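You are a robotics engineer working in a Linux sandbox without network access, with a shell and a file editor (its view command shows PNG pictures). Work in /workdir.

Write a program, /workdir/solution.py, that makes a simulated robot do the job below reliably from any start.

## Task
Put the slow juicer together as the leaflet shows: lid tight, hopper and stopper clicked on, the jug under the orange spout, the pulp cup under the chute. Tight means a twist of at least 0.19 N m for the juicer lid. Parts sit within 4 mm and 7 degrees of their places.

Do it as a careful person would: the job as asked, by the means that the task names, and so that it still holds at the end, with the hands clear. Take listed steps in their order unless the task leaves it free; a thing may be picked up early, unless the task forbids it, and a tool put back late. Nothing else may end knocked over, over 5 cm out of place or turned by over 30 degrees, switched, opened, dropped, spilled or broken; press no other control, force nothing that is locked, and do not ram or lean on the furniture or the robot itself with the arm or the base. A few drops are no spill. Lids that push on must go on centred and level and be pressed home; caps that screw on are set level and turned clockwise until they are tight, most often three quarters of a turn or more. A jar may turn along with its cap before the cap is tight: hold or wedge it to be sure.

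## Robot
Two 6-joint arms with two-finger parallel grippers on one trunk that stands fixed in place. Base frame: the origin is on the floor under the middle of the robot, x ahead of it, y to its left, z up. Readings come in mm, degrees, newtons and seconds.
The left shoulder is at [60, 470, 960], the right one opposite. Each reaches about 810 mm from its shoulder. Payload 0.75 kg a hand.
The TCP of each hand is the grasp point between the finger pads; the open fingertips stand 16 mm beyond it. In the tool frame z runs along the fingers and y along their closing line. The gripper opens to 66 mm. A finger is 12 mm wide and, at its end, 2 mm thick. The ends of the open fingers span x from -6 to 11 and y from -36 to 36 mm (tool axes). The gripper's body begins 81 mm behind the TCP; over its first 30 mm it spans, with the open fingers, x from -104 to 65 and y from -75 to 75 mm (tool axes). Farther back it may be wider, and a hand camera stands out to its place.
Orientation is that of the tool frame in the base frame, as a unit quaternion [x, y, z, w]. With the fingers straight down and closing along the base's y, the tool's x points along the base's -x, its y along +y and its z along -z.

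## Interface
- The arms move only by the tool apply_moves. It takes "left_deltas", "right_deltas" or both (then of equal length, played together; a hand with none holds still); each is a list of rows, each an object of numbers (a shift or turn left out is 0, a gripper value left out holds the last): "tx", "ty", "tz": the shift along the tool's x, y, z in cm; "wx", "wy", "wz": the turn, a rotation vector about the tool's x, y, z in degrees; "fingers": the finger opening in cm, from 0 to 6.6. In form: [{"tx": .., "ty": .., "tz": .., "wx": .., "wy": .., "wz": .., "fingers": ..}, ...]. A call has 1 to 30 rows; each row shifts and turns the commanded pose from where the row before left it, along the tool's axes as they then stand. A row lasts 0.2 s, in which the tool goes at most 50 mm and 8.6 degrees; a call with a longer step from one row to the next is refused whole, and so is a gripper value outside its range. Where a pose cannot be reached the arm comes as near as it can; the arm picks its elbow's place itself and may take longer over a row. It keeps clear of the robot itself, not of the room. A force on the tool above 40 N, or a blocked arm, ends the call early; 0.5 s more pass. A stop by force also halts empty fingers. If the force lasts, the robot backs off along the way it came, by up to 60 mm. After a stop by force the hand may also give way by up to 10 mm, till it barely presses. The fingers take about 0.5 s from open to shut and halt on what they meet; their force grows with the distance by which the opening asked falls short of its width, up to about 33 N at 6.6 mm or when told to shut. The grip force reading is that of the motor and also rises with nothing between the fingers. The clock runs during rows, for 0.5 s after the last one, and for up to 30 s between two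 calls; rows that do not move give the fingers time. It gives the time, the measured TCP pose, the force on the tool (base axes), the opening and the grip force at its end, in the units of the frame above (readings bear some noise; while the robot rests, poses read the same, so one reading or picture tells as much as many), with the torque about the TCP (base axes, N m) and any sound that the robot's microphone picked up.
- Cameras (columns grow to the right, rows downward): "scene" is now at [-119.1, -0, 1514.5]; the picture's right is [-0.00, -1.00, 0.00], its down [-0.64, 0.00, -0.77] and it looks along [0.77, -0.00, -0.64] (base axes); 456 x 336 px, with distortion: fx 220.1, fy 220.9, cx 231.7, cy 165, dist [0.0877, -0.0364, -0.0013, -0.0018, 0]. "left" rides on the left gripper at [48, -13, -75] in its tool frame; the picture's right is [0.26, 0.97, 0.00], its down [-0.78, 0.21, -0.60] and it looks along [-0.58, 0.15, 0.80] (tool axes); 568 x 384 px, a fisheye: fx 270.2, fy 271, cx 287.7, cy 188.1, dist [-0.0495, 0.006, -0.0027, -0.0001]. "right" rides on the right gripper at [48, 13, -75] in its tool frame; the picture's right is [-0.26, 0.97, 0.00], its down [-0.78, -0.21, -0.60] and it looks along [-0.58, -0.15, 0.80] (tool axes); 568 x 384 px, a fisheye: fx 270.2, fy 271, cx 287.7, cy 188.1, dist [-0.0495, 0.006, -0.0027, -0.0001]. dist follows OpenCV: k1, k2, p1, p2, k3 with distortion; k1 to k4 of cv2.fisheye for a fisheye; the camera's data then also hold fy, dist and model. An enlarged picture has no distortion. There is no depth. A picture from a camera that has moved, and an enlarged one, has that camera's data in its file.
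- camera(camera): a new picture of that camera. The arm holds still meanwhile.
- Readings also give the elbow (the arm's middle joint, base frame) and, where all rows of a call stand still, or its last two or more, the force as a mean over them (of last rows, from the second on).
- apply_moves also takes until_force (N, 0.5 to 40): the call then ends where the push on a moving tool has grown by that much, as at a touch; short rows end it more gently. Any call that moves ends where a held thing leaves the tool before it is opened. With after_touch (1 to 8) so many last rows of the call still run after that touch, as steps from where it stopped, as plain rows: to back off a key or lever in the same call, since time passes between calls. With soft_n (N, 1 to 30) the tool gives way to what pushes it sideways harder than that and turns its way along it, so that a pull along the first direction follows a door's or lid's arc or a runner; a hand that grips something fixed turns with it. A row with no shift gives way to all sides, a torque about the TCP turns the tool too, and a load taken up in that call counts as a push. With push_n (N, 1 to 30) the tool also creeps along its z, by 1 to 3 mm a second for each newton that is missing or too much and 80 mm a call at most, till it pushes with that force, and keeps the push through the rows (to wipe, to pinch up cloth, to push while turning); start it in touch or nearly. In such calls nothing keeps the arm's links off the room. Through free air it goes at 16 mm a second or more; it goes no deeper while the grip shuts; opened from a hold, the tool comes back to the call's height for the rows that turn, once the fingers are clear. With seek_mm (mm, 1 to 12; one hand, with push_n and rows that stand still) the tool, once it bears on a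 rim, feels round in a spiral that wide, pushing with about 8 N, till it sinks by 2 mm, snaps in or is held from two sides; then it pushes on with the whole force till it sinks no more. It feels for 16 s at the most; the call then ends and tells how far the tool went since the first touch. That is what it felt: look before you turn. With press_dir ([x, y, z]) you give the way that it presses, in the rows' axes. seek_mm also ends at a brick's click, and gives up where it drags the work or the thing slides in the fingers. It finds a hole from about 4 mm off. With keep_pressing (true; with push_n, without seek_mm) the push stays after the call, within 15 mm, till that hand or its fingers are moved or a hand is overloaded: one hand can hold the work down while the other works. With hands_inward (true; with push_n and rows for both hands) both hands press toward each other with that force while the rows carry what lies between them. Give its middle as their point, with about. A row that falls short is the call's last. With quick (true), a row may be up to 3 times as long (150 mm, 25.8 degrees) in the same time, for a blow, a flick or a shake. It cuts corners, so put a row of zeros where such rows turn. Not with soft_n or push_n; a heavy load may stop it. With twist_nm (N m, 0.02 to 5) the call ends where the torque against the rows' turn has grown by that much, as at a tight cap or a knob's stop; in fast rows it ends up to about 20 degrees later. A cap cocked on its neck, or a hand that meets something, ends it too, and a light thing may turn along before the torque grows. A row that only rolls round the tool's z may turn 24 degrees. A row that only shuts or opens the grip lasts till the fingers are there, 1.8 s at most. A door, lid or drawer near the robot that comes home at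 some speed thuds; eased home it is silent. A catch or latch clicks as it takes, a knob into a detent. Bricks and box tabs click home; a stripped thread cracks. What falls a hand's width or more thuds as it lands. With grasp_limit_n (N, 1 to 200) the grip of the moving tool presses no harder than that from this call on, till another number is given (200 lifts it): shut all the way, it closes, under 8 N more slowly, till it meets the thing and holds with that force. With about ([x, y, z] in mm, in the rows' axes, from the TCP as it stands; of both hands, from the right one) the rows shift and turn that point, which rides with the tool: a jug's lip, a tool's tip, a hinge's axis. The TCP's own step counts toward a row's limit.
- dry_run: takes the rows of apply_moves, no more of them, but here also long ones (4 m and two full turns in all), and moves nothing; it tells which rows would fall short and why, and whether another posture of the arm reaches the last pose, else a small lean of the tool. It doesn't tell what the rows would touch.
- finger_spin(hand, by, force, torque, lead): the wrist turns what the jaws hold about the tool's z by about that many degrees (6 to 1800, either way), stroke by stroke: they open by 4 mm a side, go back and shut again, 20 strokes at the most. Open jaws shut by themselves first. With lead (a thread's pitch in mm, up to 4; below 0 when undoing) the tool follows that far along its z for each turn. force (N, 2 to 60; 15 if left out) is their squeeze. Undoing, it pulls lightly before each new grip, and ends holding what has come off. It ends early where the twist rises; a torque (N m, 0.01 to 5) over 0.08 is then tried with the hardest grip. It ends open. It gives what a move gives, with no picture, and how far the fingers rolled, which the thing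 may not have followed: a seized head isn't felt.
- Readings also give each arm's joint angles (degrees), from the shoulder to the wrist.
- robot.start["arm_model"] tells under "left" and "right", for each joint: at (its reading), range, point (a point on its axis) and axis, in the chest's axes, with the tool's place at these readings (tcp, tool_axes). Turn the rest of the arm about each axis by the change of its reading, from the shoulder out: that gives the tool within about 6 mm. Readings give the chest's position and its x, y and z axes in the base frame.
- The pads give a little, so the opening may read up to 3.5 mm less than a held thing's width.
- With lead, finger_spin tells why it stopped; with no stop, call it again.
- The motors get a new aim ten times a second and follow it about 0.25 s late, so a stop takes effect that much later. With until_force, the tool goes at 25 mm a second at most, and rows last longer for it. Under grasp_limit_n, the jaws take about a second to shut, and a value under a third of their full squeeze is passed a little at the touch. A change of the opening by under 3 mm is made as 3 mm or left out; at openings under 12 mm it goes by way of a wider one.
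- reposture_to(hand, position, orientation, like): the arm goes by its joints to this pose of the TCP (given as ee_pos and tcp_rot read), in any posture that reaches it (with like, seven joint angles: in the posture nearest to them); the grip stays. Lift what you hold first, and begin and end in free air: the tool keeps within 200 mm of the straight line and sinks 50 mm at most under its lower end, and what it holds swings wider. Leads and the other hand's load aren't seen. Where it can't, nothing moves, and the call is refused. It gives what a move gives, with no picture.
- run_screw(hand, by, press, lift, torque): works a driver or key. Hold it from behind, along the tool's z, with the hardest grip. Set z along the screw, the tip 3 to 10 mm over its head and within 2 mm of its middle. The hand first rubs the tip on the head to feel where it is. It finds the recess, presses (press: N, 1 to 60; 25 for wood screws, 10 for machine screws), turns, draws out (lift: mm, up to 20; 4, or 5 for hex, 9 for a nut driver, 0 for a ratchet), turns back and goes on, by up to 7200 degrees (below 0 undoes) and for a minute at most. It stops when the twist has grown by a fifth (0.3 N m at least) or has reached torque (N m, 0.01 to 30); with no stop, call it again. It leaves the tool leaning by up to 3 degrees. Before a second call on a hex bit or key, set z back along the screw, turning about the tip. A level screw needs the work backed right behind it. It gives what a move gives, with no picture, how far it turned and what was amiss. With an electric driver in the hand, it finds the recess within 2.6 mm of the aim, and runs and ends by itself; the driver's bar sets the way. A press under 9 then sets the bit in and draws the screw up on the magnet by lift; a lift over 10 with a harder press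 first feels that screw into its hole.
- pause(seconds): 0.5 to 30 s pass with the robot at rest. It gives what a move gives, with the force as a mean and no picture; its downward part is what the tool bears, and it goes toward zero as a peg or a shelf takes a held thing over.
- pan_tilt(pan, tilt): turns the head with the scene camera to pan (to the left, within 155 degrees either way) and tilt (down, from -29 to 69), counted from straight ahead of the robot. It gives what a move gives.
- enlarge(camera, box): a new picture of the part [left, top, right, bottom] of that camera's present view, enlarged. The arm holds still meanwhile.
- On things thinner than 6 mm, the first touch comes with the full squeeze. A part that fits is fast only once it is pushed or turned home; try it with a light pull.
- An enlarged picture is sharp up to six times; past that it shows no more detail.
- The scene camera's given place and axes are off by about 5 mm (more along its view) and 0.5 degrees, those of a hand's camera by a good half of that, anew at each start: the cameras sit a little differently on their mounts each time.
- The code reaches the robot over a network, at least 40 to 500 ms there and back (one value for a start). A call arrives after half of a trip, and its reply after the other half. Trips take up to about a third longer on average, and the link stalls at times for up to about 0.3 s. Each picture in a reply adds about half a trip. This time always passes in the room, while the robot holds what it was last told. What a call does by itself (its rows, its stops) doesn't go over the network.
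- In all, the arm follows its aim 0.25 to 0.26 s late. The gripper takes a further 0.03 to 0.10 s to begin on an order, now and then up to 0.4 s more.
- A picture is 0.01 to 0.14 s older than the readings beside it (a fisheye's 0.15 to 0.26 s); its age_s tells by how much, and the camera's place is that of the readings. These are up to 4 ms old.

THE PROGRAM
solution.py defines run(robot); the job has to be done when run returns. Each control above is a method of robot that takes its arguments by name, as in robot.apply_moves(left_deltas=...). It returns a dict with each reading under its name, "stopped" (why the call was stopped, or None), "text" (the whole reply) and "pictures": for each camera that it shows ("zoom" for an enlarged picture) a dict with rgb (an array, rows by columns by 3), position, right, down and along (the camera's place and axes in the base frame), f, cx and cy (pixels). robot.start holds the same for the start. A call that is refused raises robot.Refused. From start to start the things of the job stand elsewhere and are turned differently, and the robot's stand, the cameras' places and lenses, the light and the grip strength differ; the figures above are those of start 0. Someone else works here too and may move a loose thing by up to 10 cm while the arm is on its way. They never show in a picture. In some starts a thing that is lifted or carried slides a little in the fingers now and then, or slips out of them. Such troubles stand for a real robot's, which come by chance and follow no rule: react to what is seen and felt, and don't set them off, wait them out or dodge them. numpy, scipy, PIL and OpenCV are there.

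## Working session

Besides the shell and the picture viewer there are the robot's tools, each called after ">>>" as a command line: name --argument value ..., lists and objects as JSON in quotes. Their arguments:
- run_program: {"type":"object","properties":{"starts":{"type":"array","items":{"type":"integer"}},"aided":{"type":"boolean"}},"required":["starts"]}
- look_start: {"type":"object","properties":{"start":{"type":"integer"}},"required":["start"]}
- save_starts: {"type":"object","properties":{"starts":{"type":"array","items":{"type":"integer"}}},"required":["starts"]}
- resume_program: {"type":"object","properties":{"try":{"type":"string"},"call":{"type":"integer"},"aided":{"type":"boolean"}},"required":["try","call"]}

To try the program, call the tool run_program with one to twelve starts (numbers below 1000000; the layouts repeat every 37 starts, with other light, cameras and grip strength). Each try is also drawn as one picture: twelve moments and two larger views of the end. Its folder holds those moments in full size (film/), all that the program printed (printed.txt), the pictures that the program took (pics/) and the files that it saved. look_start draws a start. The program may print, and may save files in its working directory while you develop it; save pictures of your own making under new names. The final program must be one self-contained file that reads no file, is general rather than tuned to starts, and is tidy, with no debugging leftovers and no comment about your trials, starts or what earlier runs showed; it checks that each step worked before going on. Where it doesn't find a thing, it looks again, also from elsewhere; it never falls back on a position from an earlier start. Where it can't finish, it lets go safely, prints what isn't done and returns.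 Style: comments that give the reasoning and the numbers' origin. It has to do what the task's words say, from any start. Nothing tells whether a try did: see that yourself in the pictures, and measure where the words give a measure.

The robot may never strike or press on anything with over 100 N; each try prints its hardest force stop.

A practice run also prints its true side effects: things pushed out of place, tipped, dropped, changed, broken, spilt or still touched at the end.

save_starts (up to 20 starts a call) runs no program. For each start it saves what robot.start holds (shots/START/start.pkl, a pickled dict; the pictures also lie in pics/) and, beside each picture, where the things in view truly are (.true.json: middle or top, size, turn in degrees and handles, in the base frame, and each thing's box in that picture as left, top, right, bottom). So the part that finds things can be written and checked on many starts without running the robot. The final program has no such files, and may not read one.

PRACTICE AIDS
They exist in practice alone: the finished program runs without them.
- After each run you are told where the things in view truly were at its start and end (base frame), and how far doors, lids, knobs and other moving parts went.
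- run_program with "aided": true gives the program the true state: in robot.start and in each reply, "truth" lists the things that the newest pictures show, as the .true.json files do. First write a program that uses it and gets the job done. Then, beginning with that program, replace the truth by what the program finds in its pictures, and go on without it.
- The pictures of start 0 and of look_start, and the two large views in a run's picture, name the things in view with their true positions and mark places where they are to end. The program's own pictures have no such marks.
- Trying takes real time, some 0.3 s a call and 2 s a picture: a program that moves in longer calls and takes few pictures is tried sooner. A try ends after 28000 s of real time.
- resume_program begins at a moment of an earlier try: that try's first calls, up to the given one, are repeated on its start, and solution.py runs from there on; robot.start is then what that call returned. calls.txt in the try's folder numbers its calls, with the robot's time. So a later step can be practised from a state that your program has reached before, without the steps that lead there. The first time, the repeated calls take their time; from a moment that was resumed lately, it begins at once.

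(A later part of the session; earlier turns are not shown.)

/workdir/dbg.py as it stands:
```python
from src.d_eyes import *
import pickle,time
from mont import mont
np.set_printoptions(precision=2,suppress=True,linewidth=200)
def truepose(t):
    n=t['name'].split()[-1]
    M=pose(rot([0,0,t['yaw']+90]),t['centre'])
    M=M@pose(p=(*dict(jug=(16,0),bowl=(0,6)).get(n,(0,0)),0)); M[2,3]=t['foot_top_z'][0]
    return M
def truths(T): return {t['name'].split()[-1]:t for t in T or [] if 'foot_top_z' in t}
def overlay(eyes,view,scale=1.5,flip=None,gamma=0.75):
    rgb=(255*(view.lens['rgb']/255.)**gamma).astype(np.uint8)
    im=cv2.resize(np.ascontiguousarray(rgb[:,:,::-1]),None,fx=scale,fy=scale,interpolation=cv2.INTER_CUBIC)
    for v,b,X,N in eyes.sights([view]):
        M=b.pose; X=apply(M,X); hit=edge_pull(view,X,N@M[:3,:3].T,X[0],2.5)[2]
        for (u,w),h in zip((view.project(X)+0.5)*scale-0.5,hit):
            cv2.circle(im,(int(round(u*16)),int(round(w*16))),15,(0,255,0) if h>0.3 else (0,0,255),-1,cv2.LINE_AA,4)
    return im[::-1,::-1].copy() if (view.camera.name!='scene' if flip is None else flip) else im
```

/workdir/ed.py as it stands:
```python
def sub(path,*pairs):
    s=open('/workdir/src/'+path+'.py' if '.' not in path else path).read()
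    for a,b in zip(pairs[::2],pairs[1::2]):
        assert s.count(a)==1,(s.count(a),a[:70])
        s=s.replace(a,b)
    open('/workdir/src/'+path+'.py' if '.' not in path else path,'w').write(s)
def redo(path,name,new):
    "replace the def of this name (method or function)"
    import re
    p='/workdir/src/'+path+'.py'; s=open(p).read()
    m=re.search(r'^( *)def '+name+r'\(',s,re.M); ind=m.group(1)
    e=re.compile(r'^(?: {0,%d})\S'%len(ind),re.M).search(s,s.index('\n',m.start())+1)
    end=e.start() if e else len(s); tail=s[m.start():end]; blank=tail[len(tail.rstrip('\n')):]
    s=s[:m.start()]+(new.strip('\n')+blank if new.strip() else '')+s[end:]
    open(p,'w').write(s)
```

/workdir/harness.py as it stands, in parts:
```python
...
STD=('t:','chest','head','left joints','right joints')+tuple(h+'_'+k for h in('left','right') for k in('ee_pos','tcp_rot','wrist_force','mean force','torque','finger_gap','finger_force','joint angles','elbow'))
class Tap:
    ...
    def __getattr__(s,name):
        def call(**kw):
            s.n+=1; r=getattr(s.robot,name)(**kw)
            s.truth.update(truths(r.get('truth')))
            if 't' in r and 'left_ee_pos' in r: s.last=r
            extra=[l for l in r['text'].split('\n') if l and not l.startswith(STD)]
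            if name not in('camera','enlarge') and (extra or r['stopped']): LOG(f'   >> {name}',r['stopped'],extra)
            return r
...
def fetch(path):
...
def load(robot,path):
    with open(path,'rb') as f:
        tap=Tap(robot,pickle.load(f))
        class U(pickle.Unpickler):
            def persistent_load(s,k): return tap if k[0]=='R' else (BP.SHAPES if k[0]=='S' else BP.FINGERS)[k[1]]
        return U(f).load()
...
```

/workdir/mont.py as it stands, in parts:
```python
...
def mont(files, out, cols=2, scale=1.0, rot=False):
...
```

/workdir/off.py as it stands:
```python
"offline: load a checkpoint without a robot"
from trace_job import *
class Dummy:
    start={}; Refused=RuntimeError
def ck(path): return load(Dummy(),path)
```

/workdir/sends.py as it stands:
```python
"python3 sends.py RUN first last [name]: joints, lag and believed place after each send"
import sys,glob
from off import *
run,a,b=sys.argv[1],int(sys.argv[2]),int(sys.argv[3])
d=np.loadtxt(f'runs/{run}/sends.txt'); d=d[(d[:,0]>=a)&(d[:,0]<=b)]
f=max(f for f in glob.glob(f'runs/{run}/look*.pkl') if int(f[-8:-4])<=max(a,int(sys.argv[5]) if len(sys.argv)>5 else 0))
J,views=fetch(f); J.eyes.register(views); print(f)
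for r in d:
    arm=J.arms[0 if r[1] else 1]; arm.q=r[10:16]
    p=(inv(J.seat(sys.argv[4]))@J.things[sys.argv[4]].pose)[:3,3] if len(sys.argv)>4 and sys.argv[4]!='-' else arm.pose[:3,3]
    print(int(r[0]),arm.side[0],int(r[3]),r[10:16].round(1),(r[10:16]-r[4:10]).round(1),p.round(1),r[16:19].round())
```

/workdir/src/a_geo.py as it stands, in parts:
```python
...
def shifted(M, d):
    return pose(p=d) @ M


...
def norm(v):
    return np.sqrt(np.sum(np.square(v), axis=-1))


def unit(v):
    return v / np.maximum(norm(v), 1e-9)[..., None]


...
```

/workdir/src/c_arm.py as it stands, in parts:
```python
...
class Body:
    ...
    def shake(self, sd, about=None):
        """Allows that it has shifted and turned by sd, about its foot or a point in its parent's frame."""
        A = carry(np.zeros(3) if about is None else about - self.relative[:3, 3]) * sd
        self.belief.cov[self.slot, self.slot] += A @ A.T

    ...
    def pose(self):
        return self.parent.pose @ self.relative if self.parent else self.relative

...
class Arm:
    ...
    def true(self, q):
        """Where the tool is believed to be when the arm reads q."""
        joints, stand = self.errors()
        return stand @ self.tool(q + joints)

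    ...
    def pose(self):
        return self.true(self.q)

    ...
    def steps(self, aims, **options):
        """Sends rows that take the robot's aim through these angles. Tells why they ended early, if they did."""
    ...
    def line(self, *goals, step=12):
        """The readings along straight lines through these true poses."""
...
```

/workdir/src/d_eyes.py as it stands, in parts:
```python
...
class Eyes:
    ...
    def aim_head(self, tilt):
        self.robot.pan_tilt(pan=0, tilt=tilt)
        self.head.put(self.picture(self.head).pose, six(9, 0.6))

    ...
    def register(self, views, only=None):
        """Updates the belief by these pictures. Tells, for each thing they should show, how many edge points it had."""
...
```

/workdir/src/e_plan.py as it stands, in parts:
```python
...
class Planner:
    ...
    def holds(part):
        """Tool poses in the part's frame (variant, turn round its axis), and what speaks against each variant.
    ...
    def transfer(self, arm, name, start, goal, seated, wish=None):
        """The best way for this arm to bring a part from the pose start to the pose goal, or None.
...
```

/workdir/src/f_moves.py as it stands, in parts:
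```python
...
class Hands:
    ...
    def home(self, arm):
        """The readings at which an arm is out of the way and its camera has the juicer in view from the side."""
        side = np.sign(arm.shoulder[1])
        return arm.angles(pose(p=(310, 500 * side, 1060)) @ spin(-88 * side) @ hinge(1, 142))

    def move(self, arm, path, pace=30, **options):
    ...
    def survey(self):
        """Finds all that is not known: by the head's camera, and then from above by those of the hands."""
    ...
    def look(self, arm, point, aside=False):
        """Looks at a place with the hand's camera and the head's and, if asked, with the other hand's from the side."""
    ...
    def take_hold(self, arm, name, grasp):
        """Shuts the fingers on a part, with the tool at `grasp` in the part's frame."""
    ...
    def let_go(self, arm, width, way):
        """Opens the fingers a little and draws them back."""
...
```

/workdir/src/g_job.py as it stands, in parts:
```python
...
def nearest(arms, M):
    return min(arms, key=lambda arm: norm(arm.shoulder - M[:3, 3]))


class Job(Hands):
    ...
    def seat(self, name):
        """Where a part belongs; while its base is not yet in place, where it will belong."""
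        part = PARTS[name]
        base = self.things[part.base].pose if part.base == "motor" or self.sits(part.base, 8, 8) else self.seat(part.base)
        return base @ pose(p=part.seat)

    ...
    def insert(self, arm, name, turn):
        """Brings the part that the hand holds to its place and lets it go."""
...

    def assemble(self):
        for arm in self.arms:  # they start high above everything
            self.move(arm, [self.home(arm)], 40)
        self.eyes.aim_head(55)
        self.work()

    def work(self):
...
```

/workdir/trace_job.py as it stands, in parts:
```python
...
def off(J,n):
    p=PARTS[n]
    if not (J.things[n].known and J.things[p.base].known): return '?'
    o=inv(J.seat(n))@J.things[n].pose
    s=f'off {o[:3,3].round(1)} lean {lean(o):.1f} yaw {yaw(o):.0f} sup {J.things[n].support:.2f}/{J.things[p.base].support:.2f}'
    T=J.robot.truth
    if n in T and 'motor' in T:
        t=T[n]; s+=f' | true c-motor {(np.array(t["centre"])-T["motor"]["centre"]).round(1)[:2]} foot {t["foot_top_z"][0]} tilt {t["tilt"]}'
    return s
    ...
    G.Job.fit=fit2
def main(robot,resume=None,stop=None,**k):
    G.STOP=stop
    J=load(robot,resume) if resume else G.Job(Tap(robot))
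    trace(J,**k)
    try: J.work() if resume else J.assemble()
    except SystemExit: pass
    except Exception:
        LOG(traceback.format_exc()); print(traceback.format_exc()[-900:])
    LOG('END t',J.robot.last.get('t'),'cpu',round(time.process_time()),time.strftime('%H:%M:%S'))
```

View /workdir/tmp/m.jpg

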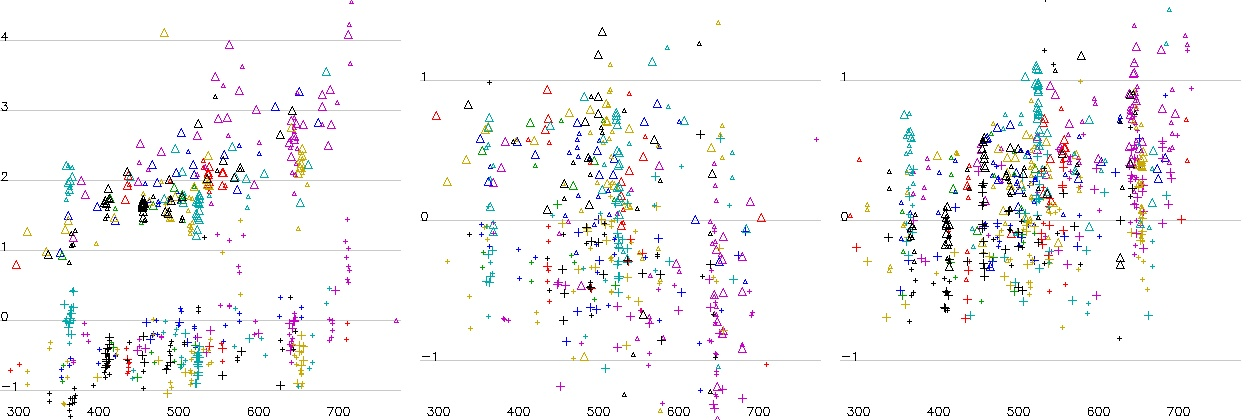

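```bash
cd /workdir; cat > see.py <<'E'
"python3 see.py RUN call [pre]: overlay of a kept look -> tmp/m.jpg"
import sys,glob
from off import *
run=sys.argv[1]; ims=[]
for n in sys.argv[2].split(','):
    f=min(glob.glob(f'runs/{run}/look*.pkl'),key=lambda f:abs(int(f[-8:-4])-int(n)))
    J,views=fetch(f)
    if len(sys.argv)<4: seen=J.eyes.register(views); print(f,{b.name:(k,round(float(b.support),2)) for b,k in seen.items()})
    ims+=[overlay(J.eyes,v,min(1.0,900/v.size[0])) for v in views]
mont(ims,'tmp/m.jpg',min(len(ims),3))
E
python3 see.py 033_start4 654; sed -n '196,330p' runs/033_start4/log.txt | grep -v "stops so far: 1'\]" | grep -E "FIT|!!|GONE|refind|held|look" | cut -c1-130 | head -40; python3 sends.py 033_start4 656 675 | cut -c1-130
```

```text
runs/033_start4/look0654.pkl {'finger': (47, 0.94), 'board': (314, 0.4), 'motor': (282, 0.77), 'bowl': (947, 0.71), 'cage': (312, 0.68), 'strainer': (9, 0.7), 'lid': (170, 0.89), 'cup': (163, 0.86), 'jug': (22, 0.65), 'sieve': (215, 0.97)}
[ 658]     look bowl bowl: est-true [ 8.5 18.   0.8] lean 0.7/1 yaw 0.9/1 foot 778.7/777.0 sup 0.71
[ 666]     look bowl bowl: est-true [ 8.2 18.2  0.4] lean 0.2/0 yaw 0.8/0 foot 757.4/757.0 sup 0.73
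[ 669] == FIT bowl t 1129.7 cpu 132 22:30:32
[ 674]     look bowl bowl: est-true [ 8.6 18.3  0.2] lean 0.2/0 yaw 0.8/0 foot 757.3/757.0 sup 0.75
[ 677]     look bowl bowl: est-true [ 8.4 18.2  0.3] lean 0.2/0 yaw 0.7/0 foot 757.3/757.0 sup 0.73
[ 681]    held gap 4.5 grip 30.0 F [5.8 5.  0.3] q [ 37.2  68.8  42.  -36.3  23.3  47.5]
[ 684]    look bowl bowl: est-true [ 8.2 18.5  0.2] lean 2.0/2 yaw 7.4/7 foot 760.1/756.0 sup 0.72
[ 685]  !! Trouble('the right arm was stopped: stopped in row 5 (right hand): the arm was blocked; the commanded pose is now the m
[ 688]     look bowl bowl: est-true [ 8.2 18.1  0.1] lean 1.4/1 yaw 1.0/1 foot 778.0/775.0 sup 0.71
[ 696]     look bowl bowl: est-true [ 8.6 18.3  0.4] lean 0.2/0 yaw 0.9/0 foot 757.4/757.0 sup 0.75
[ 699] == FIT bowl t 1192.2 cpu 138 22:31:20
[ 704]     look bowl bowl: est-true [ 8.7 18.5  0.4] lean 0.2/0 yaw 0.9/0 foot 757.4/757.0 sup 0.72
[ 707]     look bowl bowl: est-true [ 8.6 18.5  0.4] lean 0.2/0 yaw 0.8/0 foot 757.4/757.0 sup 0.74
[ 711]    held gap 4.5 grip 30.5 F [-2.  -1.9  0.2] q [ 36.9  69.3  41.  -34.6  23.7  45.6]
[ 714]    look bowl bowl: est-true [ 8.  18.2 -0.4] lean 2.1/2 yaw 7.6/8 foot 760.5/756.0 sup 0.70
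[ 715]  !! Trouble('the right arm was stopped: stopped in row 6 (right hand): the arm was blocked; the commanded pose is now the m
[ 718]     look bowl bowl: est-true [ 8.6 18.3 -0.2] lean 0.6/1 yaw 1.1/1 foot 777.8/776.0 sup 0.71
[ 726]     look bowl bowl: est-true [ 8.  18.5  0.5] lean 0.2/0 yaw 1.3/1 foot 757.5/757.0 sup 0.73
[ 729] == FIT bowl t 1254.8 cpu 144 22:32:06
[ 734]     look bowl bowl: est-true [ 8.1 18.5  0.5] lean 0.2/0 yaw 1.3/1 foot 757.5/757.0 sup 0.76
[ 737]     look bowl bowl: est-true [ 8.  18.5  0.5] lean 0.2/0 yaw 1.3/1 foot 757.5/757.0 sup 0.73
[ 741]    held gap 4.5 grip 29.8 F [ 5.4  4.8 -1.1] q [ 36.9  69.3  41.  -33.9  22.9  44.5]
[ 744]    look bowl bowl: est-true [ 8.3 18.4 -0. ] lean 2.0/2 yaw 7.9/8 foot 759.9/756.0 sup 0.71
[ 745]  !! Trouble('the right arm was stopped: stopped in row 6 (right hand): the arm was blocked; the commanded pose is now the m
[ 748]     look bowl bowl: est-true [ 8.1 17.8 -0. ] lean 0.8/1 yaw 1.7/1 foot 774.9/773.0 sup 0.71
[ 755]     look bowl bowl: est-true [ 7.5 18.1  0.5] lean 0.2/0 yaw 1.4/1 foot 757.5/757.0 sup 0.74
[ 758] == FIT bowl t 1316.3 cpu 150 22:32:54
[ 763]     look bowl bowl: est-true [ 8.1 18.3  0.3] lean 0.2/0 yaw 1.4/1 foot 757.3/757.0 sup 0.74
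[ 766]     look bowl bowl: est-true [10.8  7.3  0.5] lean 0.2/0 yaw 1.5/0 foot 757.5/757.0 sup 0.27
[ 770]    held gap 0.0 grip 20.3 F [-0.3 -1.4  2.9] q [ 36.6  69.7  38.4 -24.9  24.6  36.7]
runs/033_start4/look0654.pkl
656 r 11 [ 38.7  68.8  37.  -37.1  33.1  51.4] [-0.2  3.2 -0.7  1.5 -0.  -1. ] [670.  -62.3 854.8] [-4. -3. -3.]
659 r 8 [ 38.8  70.6  37.5 -39.7  31.3  55.2] [-0.1  3.5 -0.9  1.1  0.1 -0.5] [670.2 -61.4 836.2] [ 5.  4. -4.]
660 r 2 [ 38.8  70.9  37.5 -40.   30.9  55.7] [ 0.1  2.1 -1.5  1.5  0.4 -0.9] [670.4 -61.4 832.5] [-4. -3.  4.]
661 r 2 [ 38.8  71.   37.5 -40.2  30.7  56. ] [ 0.   2.  -1.6  1.5  0.4 -0.8] [670.8 -60.9 832.5] [2. 1. 4.]
662 r 1 [ 38.8  70.9  37.5 -40.5  30.7  56.1] [-0.2  3.3 -0.8  0.9  0.  -0.5] [670.9 -60.9 833.3] [-2. -2. -3.]
663 r 4 [ 38.8  70.9  37.4 -40.2  30.7  56.3] [-0.1  3.3 -0.8  1.2  0.1 -0.3] [670.7 -60.4 833.4] [ 7.  8. -4.]
664 r 12 [ 38.8  66.8  37.3 -37.3  33.3  53. ] [-0.2  2.6  0.2  0.1 -0.8  1.1] [671.1 -60.7 878.3] [10.  9. -2.]
667 r 30 [ -31.9   -2.5  102.6   32.6   98.9 -121. ] [-0.3  1.2  1.7  0.4 -1.6 -1.1] [ 309.4 -476.5 1050.2] [10. -6.  2.]
668 r 6 [ -32.1   -2.6  102.8   32.5   99.  -121.1] [-0.4  1.1  2.   0.2 -1.5 -1.2] [ 308.1 -476.7 1049.7] [ 0.  0. -1.]
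669 r 3 [ -32.1   -2.6  102.8   32.5   99.  -121.1] [-0.4  1.1  2.   0.2 -1.5 -1.2] [ 308.  -476.7 1049.7] [ 0. -0.  0.]
670 r 3 [ -32.1   -2.6  102.9   32.5   99.  -121.1] [-0.4  1.1  2.   0.2 -1.5 -1.2] [ 307.9 -476.5 1049.5] [ 2. -1.  1.]
671 r 30 [ 37.5  64.6  39.4 -30.8  28.6  42.9] [-0.1  2.4 -0.1 -0.2 -0.6  1. ] [672.4 -56.7 889.7] [-10.  -8.   2.]
672 r 5 [ 37.5  64.6  39.3 -30.2  28.7  42.3] [-0.1  2.5 -0.2  0.4 -0.6  0.4] [671.9 -55.9 889.5] [ 4.  4. -1.]
675 r 8 [ 37.   67.   42.1 -34.9  24.4  46.4] [-0.1  2.4  0.   0.3 -0.7  0.9] [673.7 -62.6 852.1] [-6. -5. -1.]
```

View /workdir/tmp/m.jpg

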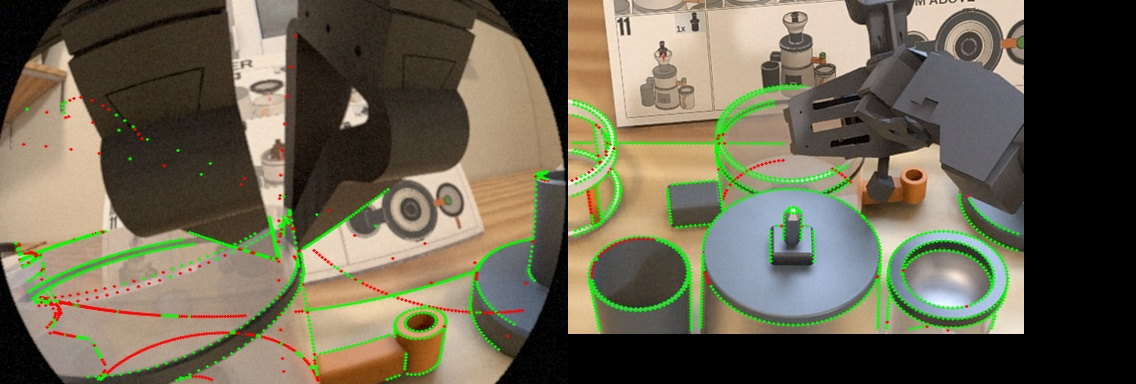

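```bash
cd /workdir; rm -f runs/033_start4/look1*.pkl runs/033_start4/look2*.pkl; python3 - <<'E'
from ed import *
sub('g_job','''    def assemble(self):
        for arm in self.arms:  # they start high above everything
            self.move(arm, [self.home(arm)], 40)
        self.eyes.aim_head(55)
        self.work()
''','''    def begin(self):
        for arm in self.arms:  # they start high above everything
            self.move(arm, [self.home(arm)], 40)
        self.eyes.aim_head(55)

    def assemble(self):
        self.begin()
        self.work()
''')
sub('trace_job.py','''def main(robot,resume=None,stop=None,**k):''','''def main(robot,resume=None,stop=None,exp=None,troubles=4,**k):''',
'''    try: J.work() if resume else J.assemble()
''','''    said=[]
    def say(t):
        LOG('PRINT',t); said.append(t)
        if len(said)<=troubles or not t.startswith(('Trying','While')): print(t[:110])
        if len(said)==troubles and t.startswith(('Trying','While')): raise SystemExit
    G.print=F.print=say
    try:
        if exp:
            if not resume: J.begin(); J.survey()
            exp(J)
        else: J.work() if resume else J.assemble()
''',"print(traceback.format_exc()[-900:])","print(traceback.format_exc()[-300:])")
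sub('harness.py',"if l and not l.startswith(STD)]","if l and not l.startswith(STD+('stop',))]","r['stopped'],extra)","(r['stopped'] or '')[:75],extra)")
E
cat > solution.py <<'E'
import os, sys
os.environ['OMP_NUM_THREADS']=os.environ['OPENBLAS_NUM_THREADS']='1'
sys.path.insert(0,'/workdir')
from trace_job import *
def exp(J):
    J.cur='bowl'; b=J.things['bowl']; arm=nearest(J.arms,b.pose)
    for pitch in (50,70,40):
        def wish(holds): return np.where(np.abs(np.degrees(np.arccos(-holds[...,2,2]))-pitch)<4,0,np.inf)
        way=J.planner.transfer(arm,'bowl',b.pose,b.pose,False,wish)
        if not way: LOG('none',pitch); continue
        J.take_hold(arm,'bowl',way.grasp); q0=arm.q.copy(); a0=arm.aim.copy()
        for k in range(10):
            a=arm.aim.copy(); a[1]-=1
            cut=arm.steps([a,a,a]); LOG('  up',pitch,(arm.q-q0).round(1),'lag',(arm.q-arm.aim).round(1),arm.force,cut and cut[:60])
            if cut or arm.q[1]<q0[1]-3: break
        arm.run([q0],5,touching=True); J.let_go(arm,3.7,UP); b.shake([4,4,.3,.3,.3,4]); J.look(arm,b.pose[:3,3])
def run(robot):
    main(robot,exp=exp)
E
```

```text
(no output)
```

>>> run_program --starts '[4]' --aided true

```text
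start 4: the program ran to its end; ended at 119 s after 59 calls; force stops 2, the hardest at 40 N; side effects: none; picture: runs/034_start4/film.png
truly, at the start (base frame, mm): juice jug middle [448.0, -361.0, 803.0], turned 0.0 degrees; froth sieve middle [479.0, -241.0, 772.0], turned -11.0 degrees; pulp cup middle [365.0, 309.0, 803.0], turned 70.0 degrees; juicer bowl middle [654.0, -31.0, 796.0], turned -90.0 degrees; wiper cage middle [654.0, 165.0, 788.0], turned -90.0 degrees; juicer strainer middle [721.0, 365.0, 787.0], turned -117.0 degrees; juicer auger middle [520.0, 402.0, 782.0], turned -85.0 degrees; juicer pusher middle [425.0, 213.0, 807.0], turned 141.0 degrees; spout stopper middle [522.0, 203.0, 771.0], turned -112.0 degrees; juicer lid middle [654.0, -245.0, 794.0], turned -90.0 degrees; juicer hopper middle [572.0, -391.0, 782.0], turned -149.0 degrees; juicer motor middle [471.0, -30.0, 838.0], turned -90.0 degrees; long bamboo board middle [556.0, -30.0, 751.0], turned -90.0 degrees
truly, at the end (base frame, mm): juice jug middle [448.0, -361.0, 803.0], turned 0.0 degrees; froth sieve middle [479.0, -241.0, 772.0], turned -11.0 degrees; pulp cup middle [365.0, 309.0, 803.0], turned 70.0 degrees; juicer bowl middle [654.0, -32.0, 796.0], turned -86.0 degrees; wiper cage middle [654.0, 165.0, 788.0], turned -90.0 degrees; juicer strainer middle [721.0, 365.0, 787.0], turned -117.0 degrees; juicer auger middle [520.0, 402.0, 782.0], turned -85.0 degrees; juicer pusher middle [425.0, 213.0, 807.0], turned 141.0 degrees; spout stopper middle [522.0, 203.0, 771.0], turned -112.0 degrees; juicer lid middle [654.0, -245.0, 794.0], turned -90.0 degrees; juicer hopper middle [572.0, -391.0, 782.0], turned -149.0 degrees; long bamboo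 board middle [556.0, -30.0, 751.0], turned -90.0 degrees; juicer motor middle [471.0, -30.0, 838.0], turned -90.0 degrees; juicer leaflet middle [877.0, -74.0, 878.0], turned -82.0 degrees
```

```bash
cd /workdir; grep -E "up|held|none|!!" runs/034_start4/log.txt | grep -v sup | cut -c1-200
```

```text
[  25]   held gap 4.5 grip 29.9 F [-2.8 -2.5 -0.9] q [ 37.1  68.6  42.4 -38.1  23.4  49.8]
[  26]   up 50 [-0.  -0.  -0.   0.1  0.1 -0.1] lag [ 0.   1.6  0.   0.7  0.3 -0.5] [-0.5 -0.1 -2.8] None
[  27]   up 50 [ 0.  -0.1 -0.   0.7  0.3 -0.7] lag [ 0.   2.5  0.   1.3  0.5 -1.1] [-2.7 -1.8 -8.2] None
[  28]   up 50 [ 0.  -0.2 -0.1  1.3  0.3 -1.5] lag [ 0.   3.4  0.   1.9  0.5 -1.9] [-0.5 -0.9 -9.5] None
[  29]   up 50 [ 0.  -0.2 -0.2  0.3  0.4 -0.4] lag [ 0.   4.3 -0.2  0.9  0.6 -0.8] [ 14.2  12.6 -13.1] None
[  30]   up 50 [ 0.  -0.3 -0.2  0.2  0.3 -0.3] lag [ 0.   5.2 -0.2  0.8  0.5 -0.7] [ 26.8  21.8 -16.7] None
[  31]   up 50 [-0.  -0.3 -0.1  0.4  0.4 -0.9] lag [-0.1  0.5  0.3  0.9  0.2 -0.4] [-7.6 -6.3  0.4] stopped in row 3 (right hand): the force on the tool passed 
[  37] none 70
[  49]   held gap 4.2 grip 29.5 F [-5.9 -4.3 -0.3] q [  35.6   71.2   32.6  -16.3   34.8 -154. ]
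[  50]   up 40 [-0.  -0.1  0.   0.4  0.2 -0.5] lag [-0.1  1.5  1.   0.7 -0.2 -0.1] [-10.   -6.   -3.9] None
[  51]   up 40 [-0.  -0.1 -0.2  0.4  0.5 -0.7] lag [-0.1  2.5  0.7  0.7  0.  -0.3] [ 8.1  5.8 -6.1] None
[  52]   up 40 [-0.  -0.1 -0.2 -0.1  0.4 -0.2] lag [-0.1  3.4  0.7  0.2 -0.1  0.2] [14.2 10.3 -9.1] None
[  53]   up 40 [-0.  -0.1 -0.1  0.2  0.5 -0.7] lag [-0.1  0.7  0.2  0.4 -0.   0.4] [-16.  -12.9  -1.9] stopped in row 3 (right hand): the force on the tool passed 
```

```bash
cd /workdir; python3 - <<'E'
import json,glob,numpy as np
for s in range(20):
    T={}
    for f in glob.glob(f'shots/{s}/**/*.true.json',recursive=True):
        d=json.load(open(f)); d=d if isinstance(d,list) else d.get('things',d)
        for t in d:
            if 'centre' in t: T[t['name'].split()[-1]]=t
    r=lambda n: round(min(np.hypot(T[n]['centre'][0]-60,T[n]['centre'][1]+(6 if n=='bowl' else 0)-y) for y in(470,-470))) if n in T else 0
    print(s,T['motor']['centre'][:2],{n:r(n) for n in('bowl','cage','strainer','lid','hopper') if r(n)>640},'tilted',{n:T[n]['tilt'] for n in T if T[n].get('tilt',0)>3})
E
```

```text
0 [421.0, -30.0] {'bowl': 703} tilted {}
1 [421.0, 120.0] {'bowl': 644, 'lid': 661} tilted {}
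2 [471.0, -80.0] {'bowl': 713, 'cage': 707} tilted {'stopper': 90}
3 [371.0, 20.0] {'bowl': 665} tilted {'jug': 17}
4 [471.0, -30.0] {'bowl': 742, 'cage': 668, 'strainer': 669} tilted {'cup': 18, 'strainer': 14}
5 [471.0, 70.0] {'bowl': 713, 'lid': 677} tilted {}
6 [371.0, 120.0] {} tilted {}
7 [421.0, 70.0] {'bowl': 672} tilted {'strainer': 16, 'pusher': 82}
8 [421.0, 20.0] {'bowl': 703} tilted {'strainer': 16, 'hopper': 15}
9 [371.0, 20.0] {'bowl': 665} tilted {'strainer': 17}
10 [471.0, 70.0] {'bowl': 713, 'lid': 677} tilted {'strainer': 15}
11 [421.0, 20.0] {'bowl': 703} tilted {'jug': 14, 'strainer': 14}
12 [371.0, 120.0] {} tilted {'cup': 15, 'strainer': 16}
13 [421.0, -30.0] {'bowl': 703, 'strainer': 655} tilted {'strainer': 14, 'auger': 14, 'hopper': 12}
14 [421.0, 70.0] {'bowl': 672} tilted {'hopper': 13}
15 [371.0, 70.0] {} tilted {'hopper': 19}
16 [421.0, -30.0] {'bowl': 703, 'strainer': 649} tilted {'strainer': 16}
17 [421.0, -30.0] {'bowl': 703} tilted {'cup': 21}
18 [371.0, 20.0] {'bowl': 665} tilted {'strainer': 11}
19 [371.0, -30.0] {'bowl': 665} tilted {'cup': 12, 'stopper': 63, 'hopper': 13}
```

```bash
cd /workdir; cat > solution.py <<'E'
import os, sys
os.environ['OMP_NUM_THREADS']=os.environ['OPENBLAS_NUM_THREADS']='1'
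sys.path.insert(0,'/workdir')
from trace_job import *
def exp(J):
    J.cur='bowl'; b=J.things['bowl']; arm=nearest(J.arms,b.pose)
    way=J.planner.transfer(arm,'bowl',b.pose,J.seat('bowl'),True)
    J.take_hold(arm,'bowl',way.grasp); H=arm.pose
    for drag in (0,20,40,55):
        if drag:
            d=unit((arm.shoulder-H[:3,3])*[1,1,0])
            cut=arm.run(arm.line(shifted(H,drag*d)),6,touching=True); LOG('  drag',cut,arm.pose[:3,3]-H[:3,3],(arm.q-arm.aim).round(1),arm.force)
        q0=arm.q.copy(); a=arm.aim.copy(); a[2]=q0[2]-0.6; a[1]=q0[1]-1.5
        for k in range(8):
            a[1]-=1; a[2]-=0.25*(k>1)
            cut=arm.steps([a.copy(),a.copy(),a.copy()]); LOG('  up',drag,round(norm((arm.pose[:3,3]-arm.shoulder)[:2])),(arm.q-q0).round(1)[1:3],'lag',(arm.q-arm.aim).round(1)[[1,2,4]],arm.force,cut and cut[25:60])
            if cut or arm.q[1]<q0[1]-2.5: break
        arm.run([q0],5,touching=True)
    J.let_go(arm,3.7,UP); LOG('  up empty',(arm.q-arm.aim).round(1))
def run(robot):
    main(robot,exp=exp)
E
```

```text
(no output)
```

>>> run_program --starts '[4,5,13]' --aided true

```text
start 4: the program ran to its end; ended at 111 s after 56 calls; force stops 2, the hardest at 40 N; side effects: none; picture: runs/035_start4/film.png
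truly, at the start (base frame, mm): juice jug middle [448.0, -361.0, 803.0], turned 0.0 degrees; froth sieve middle [479.0, -241.0, 772.0], turned -11.0 degrees; pulp cup middle [365.0, 309.0, 803.0], turned 70.0 degrees; juicer bowl middle [654.0, -31.0, 796.0], turned -90.0 degrees; wiper cage middle [654.0, 165.0, 788.0], turned -90.0 degrees; juicer strainer middle [721.0, 365.0, 787.0], turned -117.0 degrees; juicer auger middle [520.0, 402.0, 782.0], turned -85.0 degrees; juicer pusher middle [425.0, 213.0, 807.0], turned 141.0 degrees; spout stopper middle [522.0, 203.0, 771.0], turned -112.0 degrees; juicer lid middle [654.0, -245.0, 794.0], turned -90.0 degrees; juicer hopper middle [572.0, -391.0, 782.0], turned -149.0 degrees; juicer motor middle [471.0, -30.0, 838.0], turned -90.0 degrees; long bamboo board middle [556.0, -30.0, 751.0], turned -90.0 degrees
truly, at the end (base frame, mm): juice jug middle [448.0, -361.0, 803.0], turned 0.0 degrees; froth sieve middle [479.0, -241.0, 772.0], turned -11.0 degrees; pulp cup middle [365.0, 309.0, 803.0], turned 70.0 degrees; juicer bowl middle [607.0, -59.0, 796.0], turned -88.0 degrees; wiper cage middle [654.0, 165.0, 788.0], turned -90.0 degrees; juicer strainer middle [721.0, 365.0, 787.0], turned -117.0 degrees; juicer auger middle [520.0, 402.0, 782.0], turned -85.0 degrees; juicer pusher middle [425.0, 213.0, 807.0], turned 141.0 degrees; spout stopper middle [522.0, 203.0, 771.0], turned -112.0 degrees; juicer lid middle [654.0, -245.0, 794.0], turned -90.0 degrees; juicer hopper middle [572.0, -391.0, 782.0], turned -149.0 degrees; long bamboo board middle [556.0, -30.0, 751.0], turned -90.0 degrees; juicer motor middle [471.0, -30.0, 838.0], turned -90.0 degrees; juicer leaflet middle [877.0, -74.0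, 878.0], turned -82.0 degrees

start 5: the program ran to its end; ended at 95 s after 56 calls; force stops 0; side effects: none; picture: runs/035_start5/film.png
truly, at the start (base frame, mm): juice jug middle [455.0, -301.0, 803.0], turned 125.0 degrees; froth sieve middle [401.0, -101.0, 772.0], turned -133.0 degrees; pulp cup middle [538.0, 409.0, 807.0], turned 167.0 degrees; juicer bowl middle [654.0, 69.0, 796.0], turned -90.0 degrees; wiper cage middle [654.0, 265.0, 788.0], turned -90.0 degrees; juicer strainer middle [676.0, 445.0, 791.0], turned 35.0 degrees; juicer auger middle [543.0, 305.0, 794.0], turned -178.0 degrees; juicer pusher middle [416.0, 403.0, 807.0], turned -87.0 degrees; spout stopper middle [425.0, 482.0, 759.0], turned -159.0 degrees; juicer lid middle [654.0, -145.0, 794.0], turned -90.0 degrees; juicer hopper middle [602.0, -372.0, 770.0], turned 130.0 degrees; juicer motor middle [471.0, 70.0, 838.0], turned -90.0 degrees; long bamboo board middle [556.0, 70.0, 751.0], turned -90.0 degrees
truly, at the end (base frame, mm): juice jug middle [455.0, -301.0, 803.0], turned 125.0 degrees; froth sieve middle [401.0, -101.0, 772.0], turned -133.0 degrees; pulp cup middle [538.0, 409.0, 807.0], turned 167.0 degrees; juicer bowl middle [599.0, 94.0, 796.0], turned -94.0 degrees; wiper cage middle [654.0, 265.0, 788.0], turned -90.0 degrees; juicer strainer middle [676.0, 445.0, 791.0], turned 35.0 degrees; juicer auger middle [543.0, 305.0, 794.0], turned -178.0 degrees; juicer pusher middle [416.0, 403.0, 807.0], turned -87.0 degrees; spout stopper middle [425.0, 482.0, 759.0], turned -159.0 degrees; juicer lid middle [654.0, -145.0, 794.0], turned -90.0 degrees; juicer hopper middle [602.0, -372.0, 770.0], turned 130.0 degrees; long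 bamboo board middle [556.0, 70.0, 751.0], turned -90.0 degrees; juicer motor middle [471.0, 70.0, 838.0], turned -90.0 degrees; juicer leaflet middle [875.0, -25.0, 878.0], turned -80.0 degrees

start 13: the program ran to its end; ended at 99 s after 53 calls; force stops 0; side effects: none; picture: runs/035_start13/film.png
truly, at the start (base frame, mm): juice jug middle [354.0, -389.0, 803.0], turned -92.0 degrees; froth sieve middle [423.0, -263.0, 772.0], turned 176.0 degrees; pulp cup middle [357.0, 230.0, 807.0], turned 87.0 degrees; juicer bowl middle [604.0, -31.0, 796.0], turned -90.0 degrees; wiper cage middle [604.0, 165.0, 788.0], turned -90.0 degrees; juicer strainer middle [696.0, 312.0, 787.0], turned 162.0 degrees; juicer auger middle [385.0, 400.0, 788.0], turned -108.0 degrees; juicer pusher middle [567.0, 342.0, 807.0], turned -179.0 degrees; spout stopper middle [578.0, 402.0, 759.0], turned -133.0 degrees; juicer lid middle [604.0, -245.0, 794.0], turned -90.0 degrees; juicer hopper middle [579.0, -463.0, 776.0], turned 33.0 degrees; juicer motor middle [421.0, -30.0, 838.0], turned -90.0 degrees; long bamboo board middle [506.0, -30.0, 751.0], turned -90.0 degrees
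truly, at the end (base frame, mm): juice jug middle [354.0, -389.0, 803.0], turned -92.0 degrees; froth sieve middle [423.0, -263.0, 772.0], turned 175.0 degrees; pulp cup middle [357.0, 230.0, 807.0], turned 87.0 degrees; juicer bowl middle [555.0, -64.0, 796.0], turned -87.0 degrees; wiper cage middle [604.0, 165.0, 788.0], turned -90.0 degrees; juicer strainer middle [696.0, 312.0, 787.0], turned 162.0 degrees; juicer auger middle [385.0, 400.0, 788.0], turned -108.0 degrees; juicer pusher middle [567.0, 342.0, 807.0], turned -179.0 degrees; spout stopper middle [578.0, 402.0, 759.0], turned -133.0 degrees; juicer lid middle [604.0, -245.0, 794.0], turned -90.0 degrees; juicer hopper middle [579.0, -463.0, 776.0], turned 33.0 degrees; long bamboo board middle [506.0, -30.0, 751.0], turned -90.0 degrees; juicer motor middle [421.0, -30.0, 838.0], turned -90.0 degrees; juicer leaflet middle [817.0, -11.0, 878.0], turned -85.0 degrees
```

```bash
cd /workdir; for s in 4 5 13; do grep -E " up|held|drag|!!" runs/035_start$s/log.txt | grep -v sup | cut -c8-120; done
```

```text
  held gap 4.5 grip 30.4 F [-12.9  -9.8   1.1] q [ 37.1  68.7  41.7 -36.6  24.1  47.7]
  up 0 738 [-0.  -0.5] lag [2.5 0.1 0.3] [ 5.5  3.7 -7.6] None
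  up 0 739 [-0.2 -0.7] lag [ 3.3 -0.1  0.4] [ 3.5  2.8 -8.9] None
  up 0 739 [-0.3 -1.1] lag [ 4.2 -0.2  0.6] [  2.6   2.1 -12. ] None
  up 0 741 [-0.3 -1.2] lag [ 0.5  0.5 -0. ] [ 3.5  2.6 -2.9] and): the force on the tool passed 
  drag None [-16.44 -10.98   0.31] [-0.2  1.5 -0.1  1.3  0.2 -1. ] [15.4 13.5 -4.8]
  up 20 716 [-0.1  0.1] lag [2.4 0.7 0.1] [ 4.9  4.2 -8.1] None
  up 20 717 [-0.5  0.1] lag [3.  0.7 0.1] [  5.3   5.3 -10.4] None
  up 20 719 [-1.4 -0.2] lag [3.1 0.7 0.4] [ 2.6  2.1 -8.4] None
  up 20 721 [-1.7 -0.8] lag [3.8 0.3 0.7] [  8.    6.6 -12.8] None
  up 20 722 [-1.8 -0.8] lag [4.7 0.5 0.6] [ 13.4  11.3 -16. ] None
  up 20 723 [-1.9 -0.9] lag [5.6 0.7 0.5] [ 15.5  14.1 -18.2] None
  up 20 725 [-2.  -1.4] lag [6.5 0.5 0.5] [ 20.8  17.1 -20.8] None
  up 20 725 [-1.9 -1.4] lag [ 0.4  0.5 -0. ] [-0.3 -0.5 -1.3] and): the force on the tool passed 
  drag None [-33.73 -21.51   0.46] [-0.2  1.4 -0.   1.3  0.1 -1. ] [12.5 10.7 -5.4]
  up 40 696 [-0.1  0.1] lag [2.4 0.7 0.1] [10.   8.9 -9. ] None
  up 40 697 [-0.8  0.1] lag [2.7 0.7 0.2] [ 8.6  8.6 -9.3] None
  up 40 699 [-1.8 -0. ] lag [2.7 0.8 0.4] [ 5.6  5.4 -8.4] None
  up 40 701 [-2.8 -0.1] lag [2.7 1.  0.3] [ 3.7  3.9 -9.8] None
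  drag None [-45.12 -28.87   1.  ] [-0.2  1.6 -0.3  1.1 -0.1 -0.6] [11.1  7.3 -6.7]
  up 55 682 [-0.2  0. ] lag [2.3 0.6 0.1] [ 2.6  1.1 -8.3] None
  up 55 684 [-1.1 -0. ] lag [2.4 0.6 0.2] [11.9  9.1 -9.9] None
  up 55 684 [-1.8  0.1] lag [2.7 0.9 0.2] [  1.3   1.1 -10.5] None
  up 55 687 [-2.9 -0. ] lag [2.6 1.1 0.2] [ 3.2  1.7 -9.1] None
  up empty [-0.   0.9  0.3  0.8  0.  -0.7]
  held gap 3.8 grip 33.0 F [-1.4  0.4  0.9] q [-32.6  65.   44.6  19.1  30.1 -34.1]
  up 0 691 [-0.1 -0. ] lag [2.4 0.6 0.3] [-3.6  1.8 -4.8] None
  up 0 693 [-0.5 -0.2] lag [3.  0.4 0.2] [12.1 -7.2 -7.8] None
  up 0 697 [-1.  -1.1] lag [ 3.5 -0.2  0.6] [ 9.8 -6.3 -9.4] None
  up 0 699 [-2.4 -1. ] lag [3.1 0.1 0.4] [12.8 -8.8 -6.5] None
  up 0 701 [-3.1 -1.5] lag [ 3.4 -0.2  0.9] [ 1.  -1.1 -9.3] None
  drag None [-16.21   8.2    0.76] [ 0.2  2.2 -1.1 -0.9  0.3  0.8] [ 16.2 -10.3  -1.9]
  up 20 676 [-0.1 -0.9] lag [ 2.4 -0.3  0.6] [-5.8  4.7 -6.3] None
  up 20 677 [-0.2 -1. ] lag [ 3.3 -0.4  0.7] [ 6.9 -3.9 -8.3] None
  up 20 679 [-1.4 -1. ] lag [ 3.1 -0.2  0.7] [11.3 -7.8 -7. ] None
  up 20 681 [-2.3 -1.1] lag [3.2 0.  0.7] [ 4.6 -2.8 -7.6] None
  up 20 684 [-3.1 -1.5] lag [ 3.4 -0.2  0.7] [ 0.7 -0.7 -9.4] None
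  drag None [-35.2   18.55   0.7 ] [ 0.3  1.8 -0.4 -1.4 -0.4  1.7] [14.4 -9.5 -3. ]
  up 40 651 [-0.1 -0.2] lag [2.4 0.4 0.2] [ 3.6 -2.2 -6.3] None
  up 40 652 [-0.7 -0.2] lag [2.8 0.4 0.2] [ 2.8 -3.  -8.2] None
  up 40 655 [-1.4 -0.8] lag [3.1 0.  0.6] [ 2.8 -1.4 -8.7] None
  up 40 659 [-2.5 -0.9] lag [3.  0.2 0.3] [ 7.3 -4.3 -8.2] None
  drag None [-49.2   24.7    1.06] [ 0.1  1.8 -0.6 -0.6  0.2  0.4] [13.2 -8.3 -2.6]
  up 55 637 [-0.1 -0.4] lag [2.4 0.2 0.3] [-0.1  3.2 -7.8] None
  up 55 638 [-0.4 -0.5] lag [3.1 0.1 0.5] [ 2.2 -2.2 -9.9] None
  up 55 642 [-1.4 -0.7] lag [3.1 0.2 0.1] [ 3.6 -2.7 -8.9] None
  up 55 646 [-2.3 -1.4] lag [ 3.2 -0.3  0.6] [ 0.9  1.2 -8.2] None
  up 55 649 [-3.1 -1.9] lag [ 3.4 -0.5  0.6] [ 2.  -0.6 -9.4] None
  up empty [ 0.   1.2 -0.1 -0.6  0.1  0.2]
  held gap 3.1 grip 32.9 F [-3.  -1.5 -0.6] q [ 36.6  66.8  41.1 -10.3  33.5   8.3]
  up 0 695 [-0. -0.] lag [2.5 0.6 0.5] [ 8.5  6.2 -5.3] None
  up 0 697 [-0.5 -0.3] lag [3.  0.3 0.5] [ 7.4  4.4 -8. ] None
  up 0 701 [-1.4 -0.9] lag [ 3.1 -0.1  0.9] [ 0.7  0.7 -8.2] None
  up 0 703 [-2.4 -1.1] lag [ 3.1 -0.   1. ] [ -2.3  -1.9 -10.3] None
  up 0 705 [-3.6 -1.1] lag [2.9 0.2 0.7] [ 6.   5.3 -6.8] None
  drag None [-15.61 -10.8    0.16] [-0.2  2.  -1.2  1.   0.9 -0.5] [18.4 12.9 -2. ]
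  up 20 676 [-0.  -0.2] lag [2.5 0.4 0.8] [-2.7 -2.5 -6.7] None
  up 20 678 [-0.7 -0.3] lag [2.8 0.3 0.7] [ 7.1  5.3 -7.4] None
  up 20 682 [-1.4 -0.8] lag [3.1 0.1 0.7] [-0.5 -1.7 -9. ] None
  up 20 684 [-2.7 -0.8] lag [2.8 0.3 0.7] [ 3.3  1.7 -8.8] None
  drag None [-33.02 -23.5   -0.05] [ 0.2  1.7 -0.7  1.2  0.7 -0.9] [14.2 12.6 -3.6]
  up 40 655 [-0.1  0.1] lag [2.4 0.7 0.3] [ 6.6  5.8 -8.2] None
  up 40 657 [-1.  0.] lag [2.5 0.6 0.3] [ 3.5  2.4 -8.8] None
  up 40 659 [-1.9 -0.1] lag [2.6 0.8 0.3] [-1.4 -0.4 -9.1] None
  up 40 662 [-2.8 -0.5] lag [2.7 0.6 0.3] [ 0.8  1.9 -9.2] None
  drag None [-45.01 -31.08   0.5 ] [-0.3  1.7 -0.7  1.6  0.2 -1.3] [15.  10.8 -3.5]
  up 55 641 [-0.  -0.5] lag [2.5 0.1 0.7] [-0.4 -0.7 -8.6] None
  up 55 643 [-0.8 -0.7] lag [ 2.7 -0.1  0.8] [ 2.3  1.6 -8.3] None
  up 55 645 [-1.8 -0.7] lag [2.7 0.2 0.8] [ 4.4  2.5 -8.4] None
  up 55 648 [-2.8 -0.8] lag [2.7 0.3 0.7] [ 0.8 -1.2 -8.9] None
  up empty [-0.   0.9 -0.2  1.3  0.5 -0.9]
```

```bash
cd /workdir; f() { awk -v a=$2 -v b=$3 '{n=substr($0,2,4)+0} n>=a&&n<=b' runs/$1/log.txt | grep -v -E "^\[....\] +(enter|let_go|verify|plan .* None)" | sed 's/| true c-motor/|/; s/est-true//' | cut -c1-135; }; declare -f f > lg.sh; echo START0; f 033_start0 205 250 | head -16; echo START5;  grep -n -E "FIT|!!" runs/033_start5/log.txt | sed -n '5,22p' | cut -c1-100; echo START2; grep -E "FIT|!!" runs/033_start2/log.txt | sed -n '4,8p;20,50p' | cut -c1-100
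```

```text
START0
[ 205]    held gap 10.0 grip 33.5 F [-0.6 -0.7 -0.1] q [ 44.4  37.3 100.1 -19.7  55.1 133.9]
[ 208]    look sieve sieve:  [-0.9  2.4 -0.3] lean 2.6/3 yaw 1.6/-101 foot 796.7/795.0 sup 0.97
[ 208] insert right sieve 0 
[ 212]    look sieve off [ 1.6 -1.7 50. ] lean 0.4 yaw -0 sup 0.90/0.83 | [   3. -115.] foot 878.0 tilt 0
[ 216]     look sieve off [ 0.1 -2.6 26.7] lean 0.2 yaw -0 sup 0.95/0.80 | [   2. -116.] foot 855.0 tilt 0
[ 223]     look sieve off [ 2.1  0.9 28.1] lean 0.5 yaw 0 sup 0.94/0.79 | [   4. -112.] foot 856.0 tilt 1
[ 230]     look sieve off [ 1.5  0.7 28.5] lean 1.7 yaw -2 sup 0.94/0.81 | [   3. -113.] foot 855.0 tilt 2
[ 239]    lowered to 0.3 of -3.0 F [0.  1.7 9. ]
[ 243]    look sieve off [1.3 1.  0.9] lean 0.8 yaw 0 sup 0.94/0.80 | [   3. -112.] foot 829.0 tilt 1
[ 249]      GONE [('jug', np.float32(0.21))]
[ 250]      refind jug False
[ 250]     look sieve
[ 250]   !! TypeError("'NoneType' object is not subscriptable")
[ 250] Traceback (most recent call last):
[ 250] END t 347.1 cpu 55 22:16:34
START5
99:[ 295] == FIT stopper t 416.1 cpu 66 22:17:52
108:[ 309]   !! Trouble('no free way for the left hand')
115:[ 322] == FIT stopper t 466.0 cpu 80 22:18:41
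124:[ 334]   !! Trouble('no free way for the left hand')
131:[ 347] == FIT stopper t 512.7 cpu 94 22:19:26
140:[ 360]   !! Trouble('no free way for the left hand')
147:[ 373] == FIT stopper t 562.9 cpu 110 22:20:19
156:[ 387]   !! Trouble('no free way for the left hand')
163:[ 400] == FIT stopper t 612.3 cpu 123 22:21:08
172:[ 412]   !! Trouble('no free way for the left hand')
179:[ 426] == FIT cage t 659.5 cpu 136 22:22:01
203:[ 514] == FIT strainer t 767.6 cpu 152 22:25:19
221:[ 579] == FIT auger t 855.3 cpu 162 22:26:37
250:[ 648]   !! Trouble('the left hand cannot reach')
253:[ 648]   !! Trouble('no free way for the left hand')
254:[ 648] == FIT auger t 962.7 cpu 175 22:28:29
258:[ 652]   !! Trouble('the auger is not where it was')
261:[ 652]   !! Trouble('the left hand cannot reach')
START2
[ 286] == FIT bowl t 430.4 cpu 68 22:17:55
[ 344] == FIT stopper t 521.7 cpu 82 22:19:32
[ 398]  !! Trouble('no free way for the right hand')
[ 415] == FIT stopper t 670.7 cpu 106 22:22:10
[ 441]  !! Trouble('no free way for the right hand')
[ 932] == FIT strainer t 1479.1 cpu 218 22:36:49
[1032] == FIT auger t 1626.0 cpu 237 22:39:05
[1184] == FIT lid t 1833.6 cpu 261 22:42:15
[1287] == FIT hopper t 2029.2 cpu 282 22:45:40
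[1379] == FIT pusher t 2167.7 cpu 299 22:47:57
[1391]   !! Trouble('the fingers did not shut on the pusher as they should')
[1396] == FIT pusher t 2207.4 cpu 302 22:48:22
[1408]   !! Trouble('the fingers did not shut on the pusher as they should')
[1414] == FIT pusher t 2249.7 cpu 305 22:48:47
[1425]   !! Trouble('the fingers did not shut on the pusher as they should')
[1431] == FIT pusher t 2291.2 cpu 308 22:49:12
```

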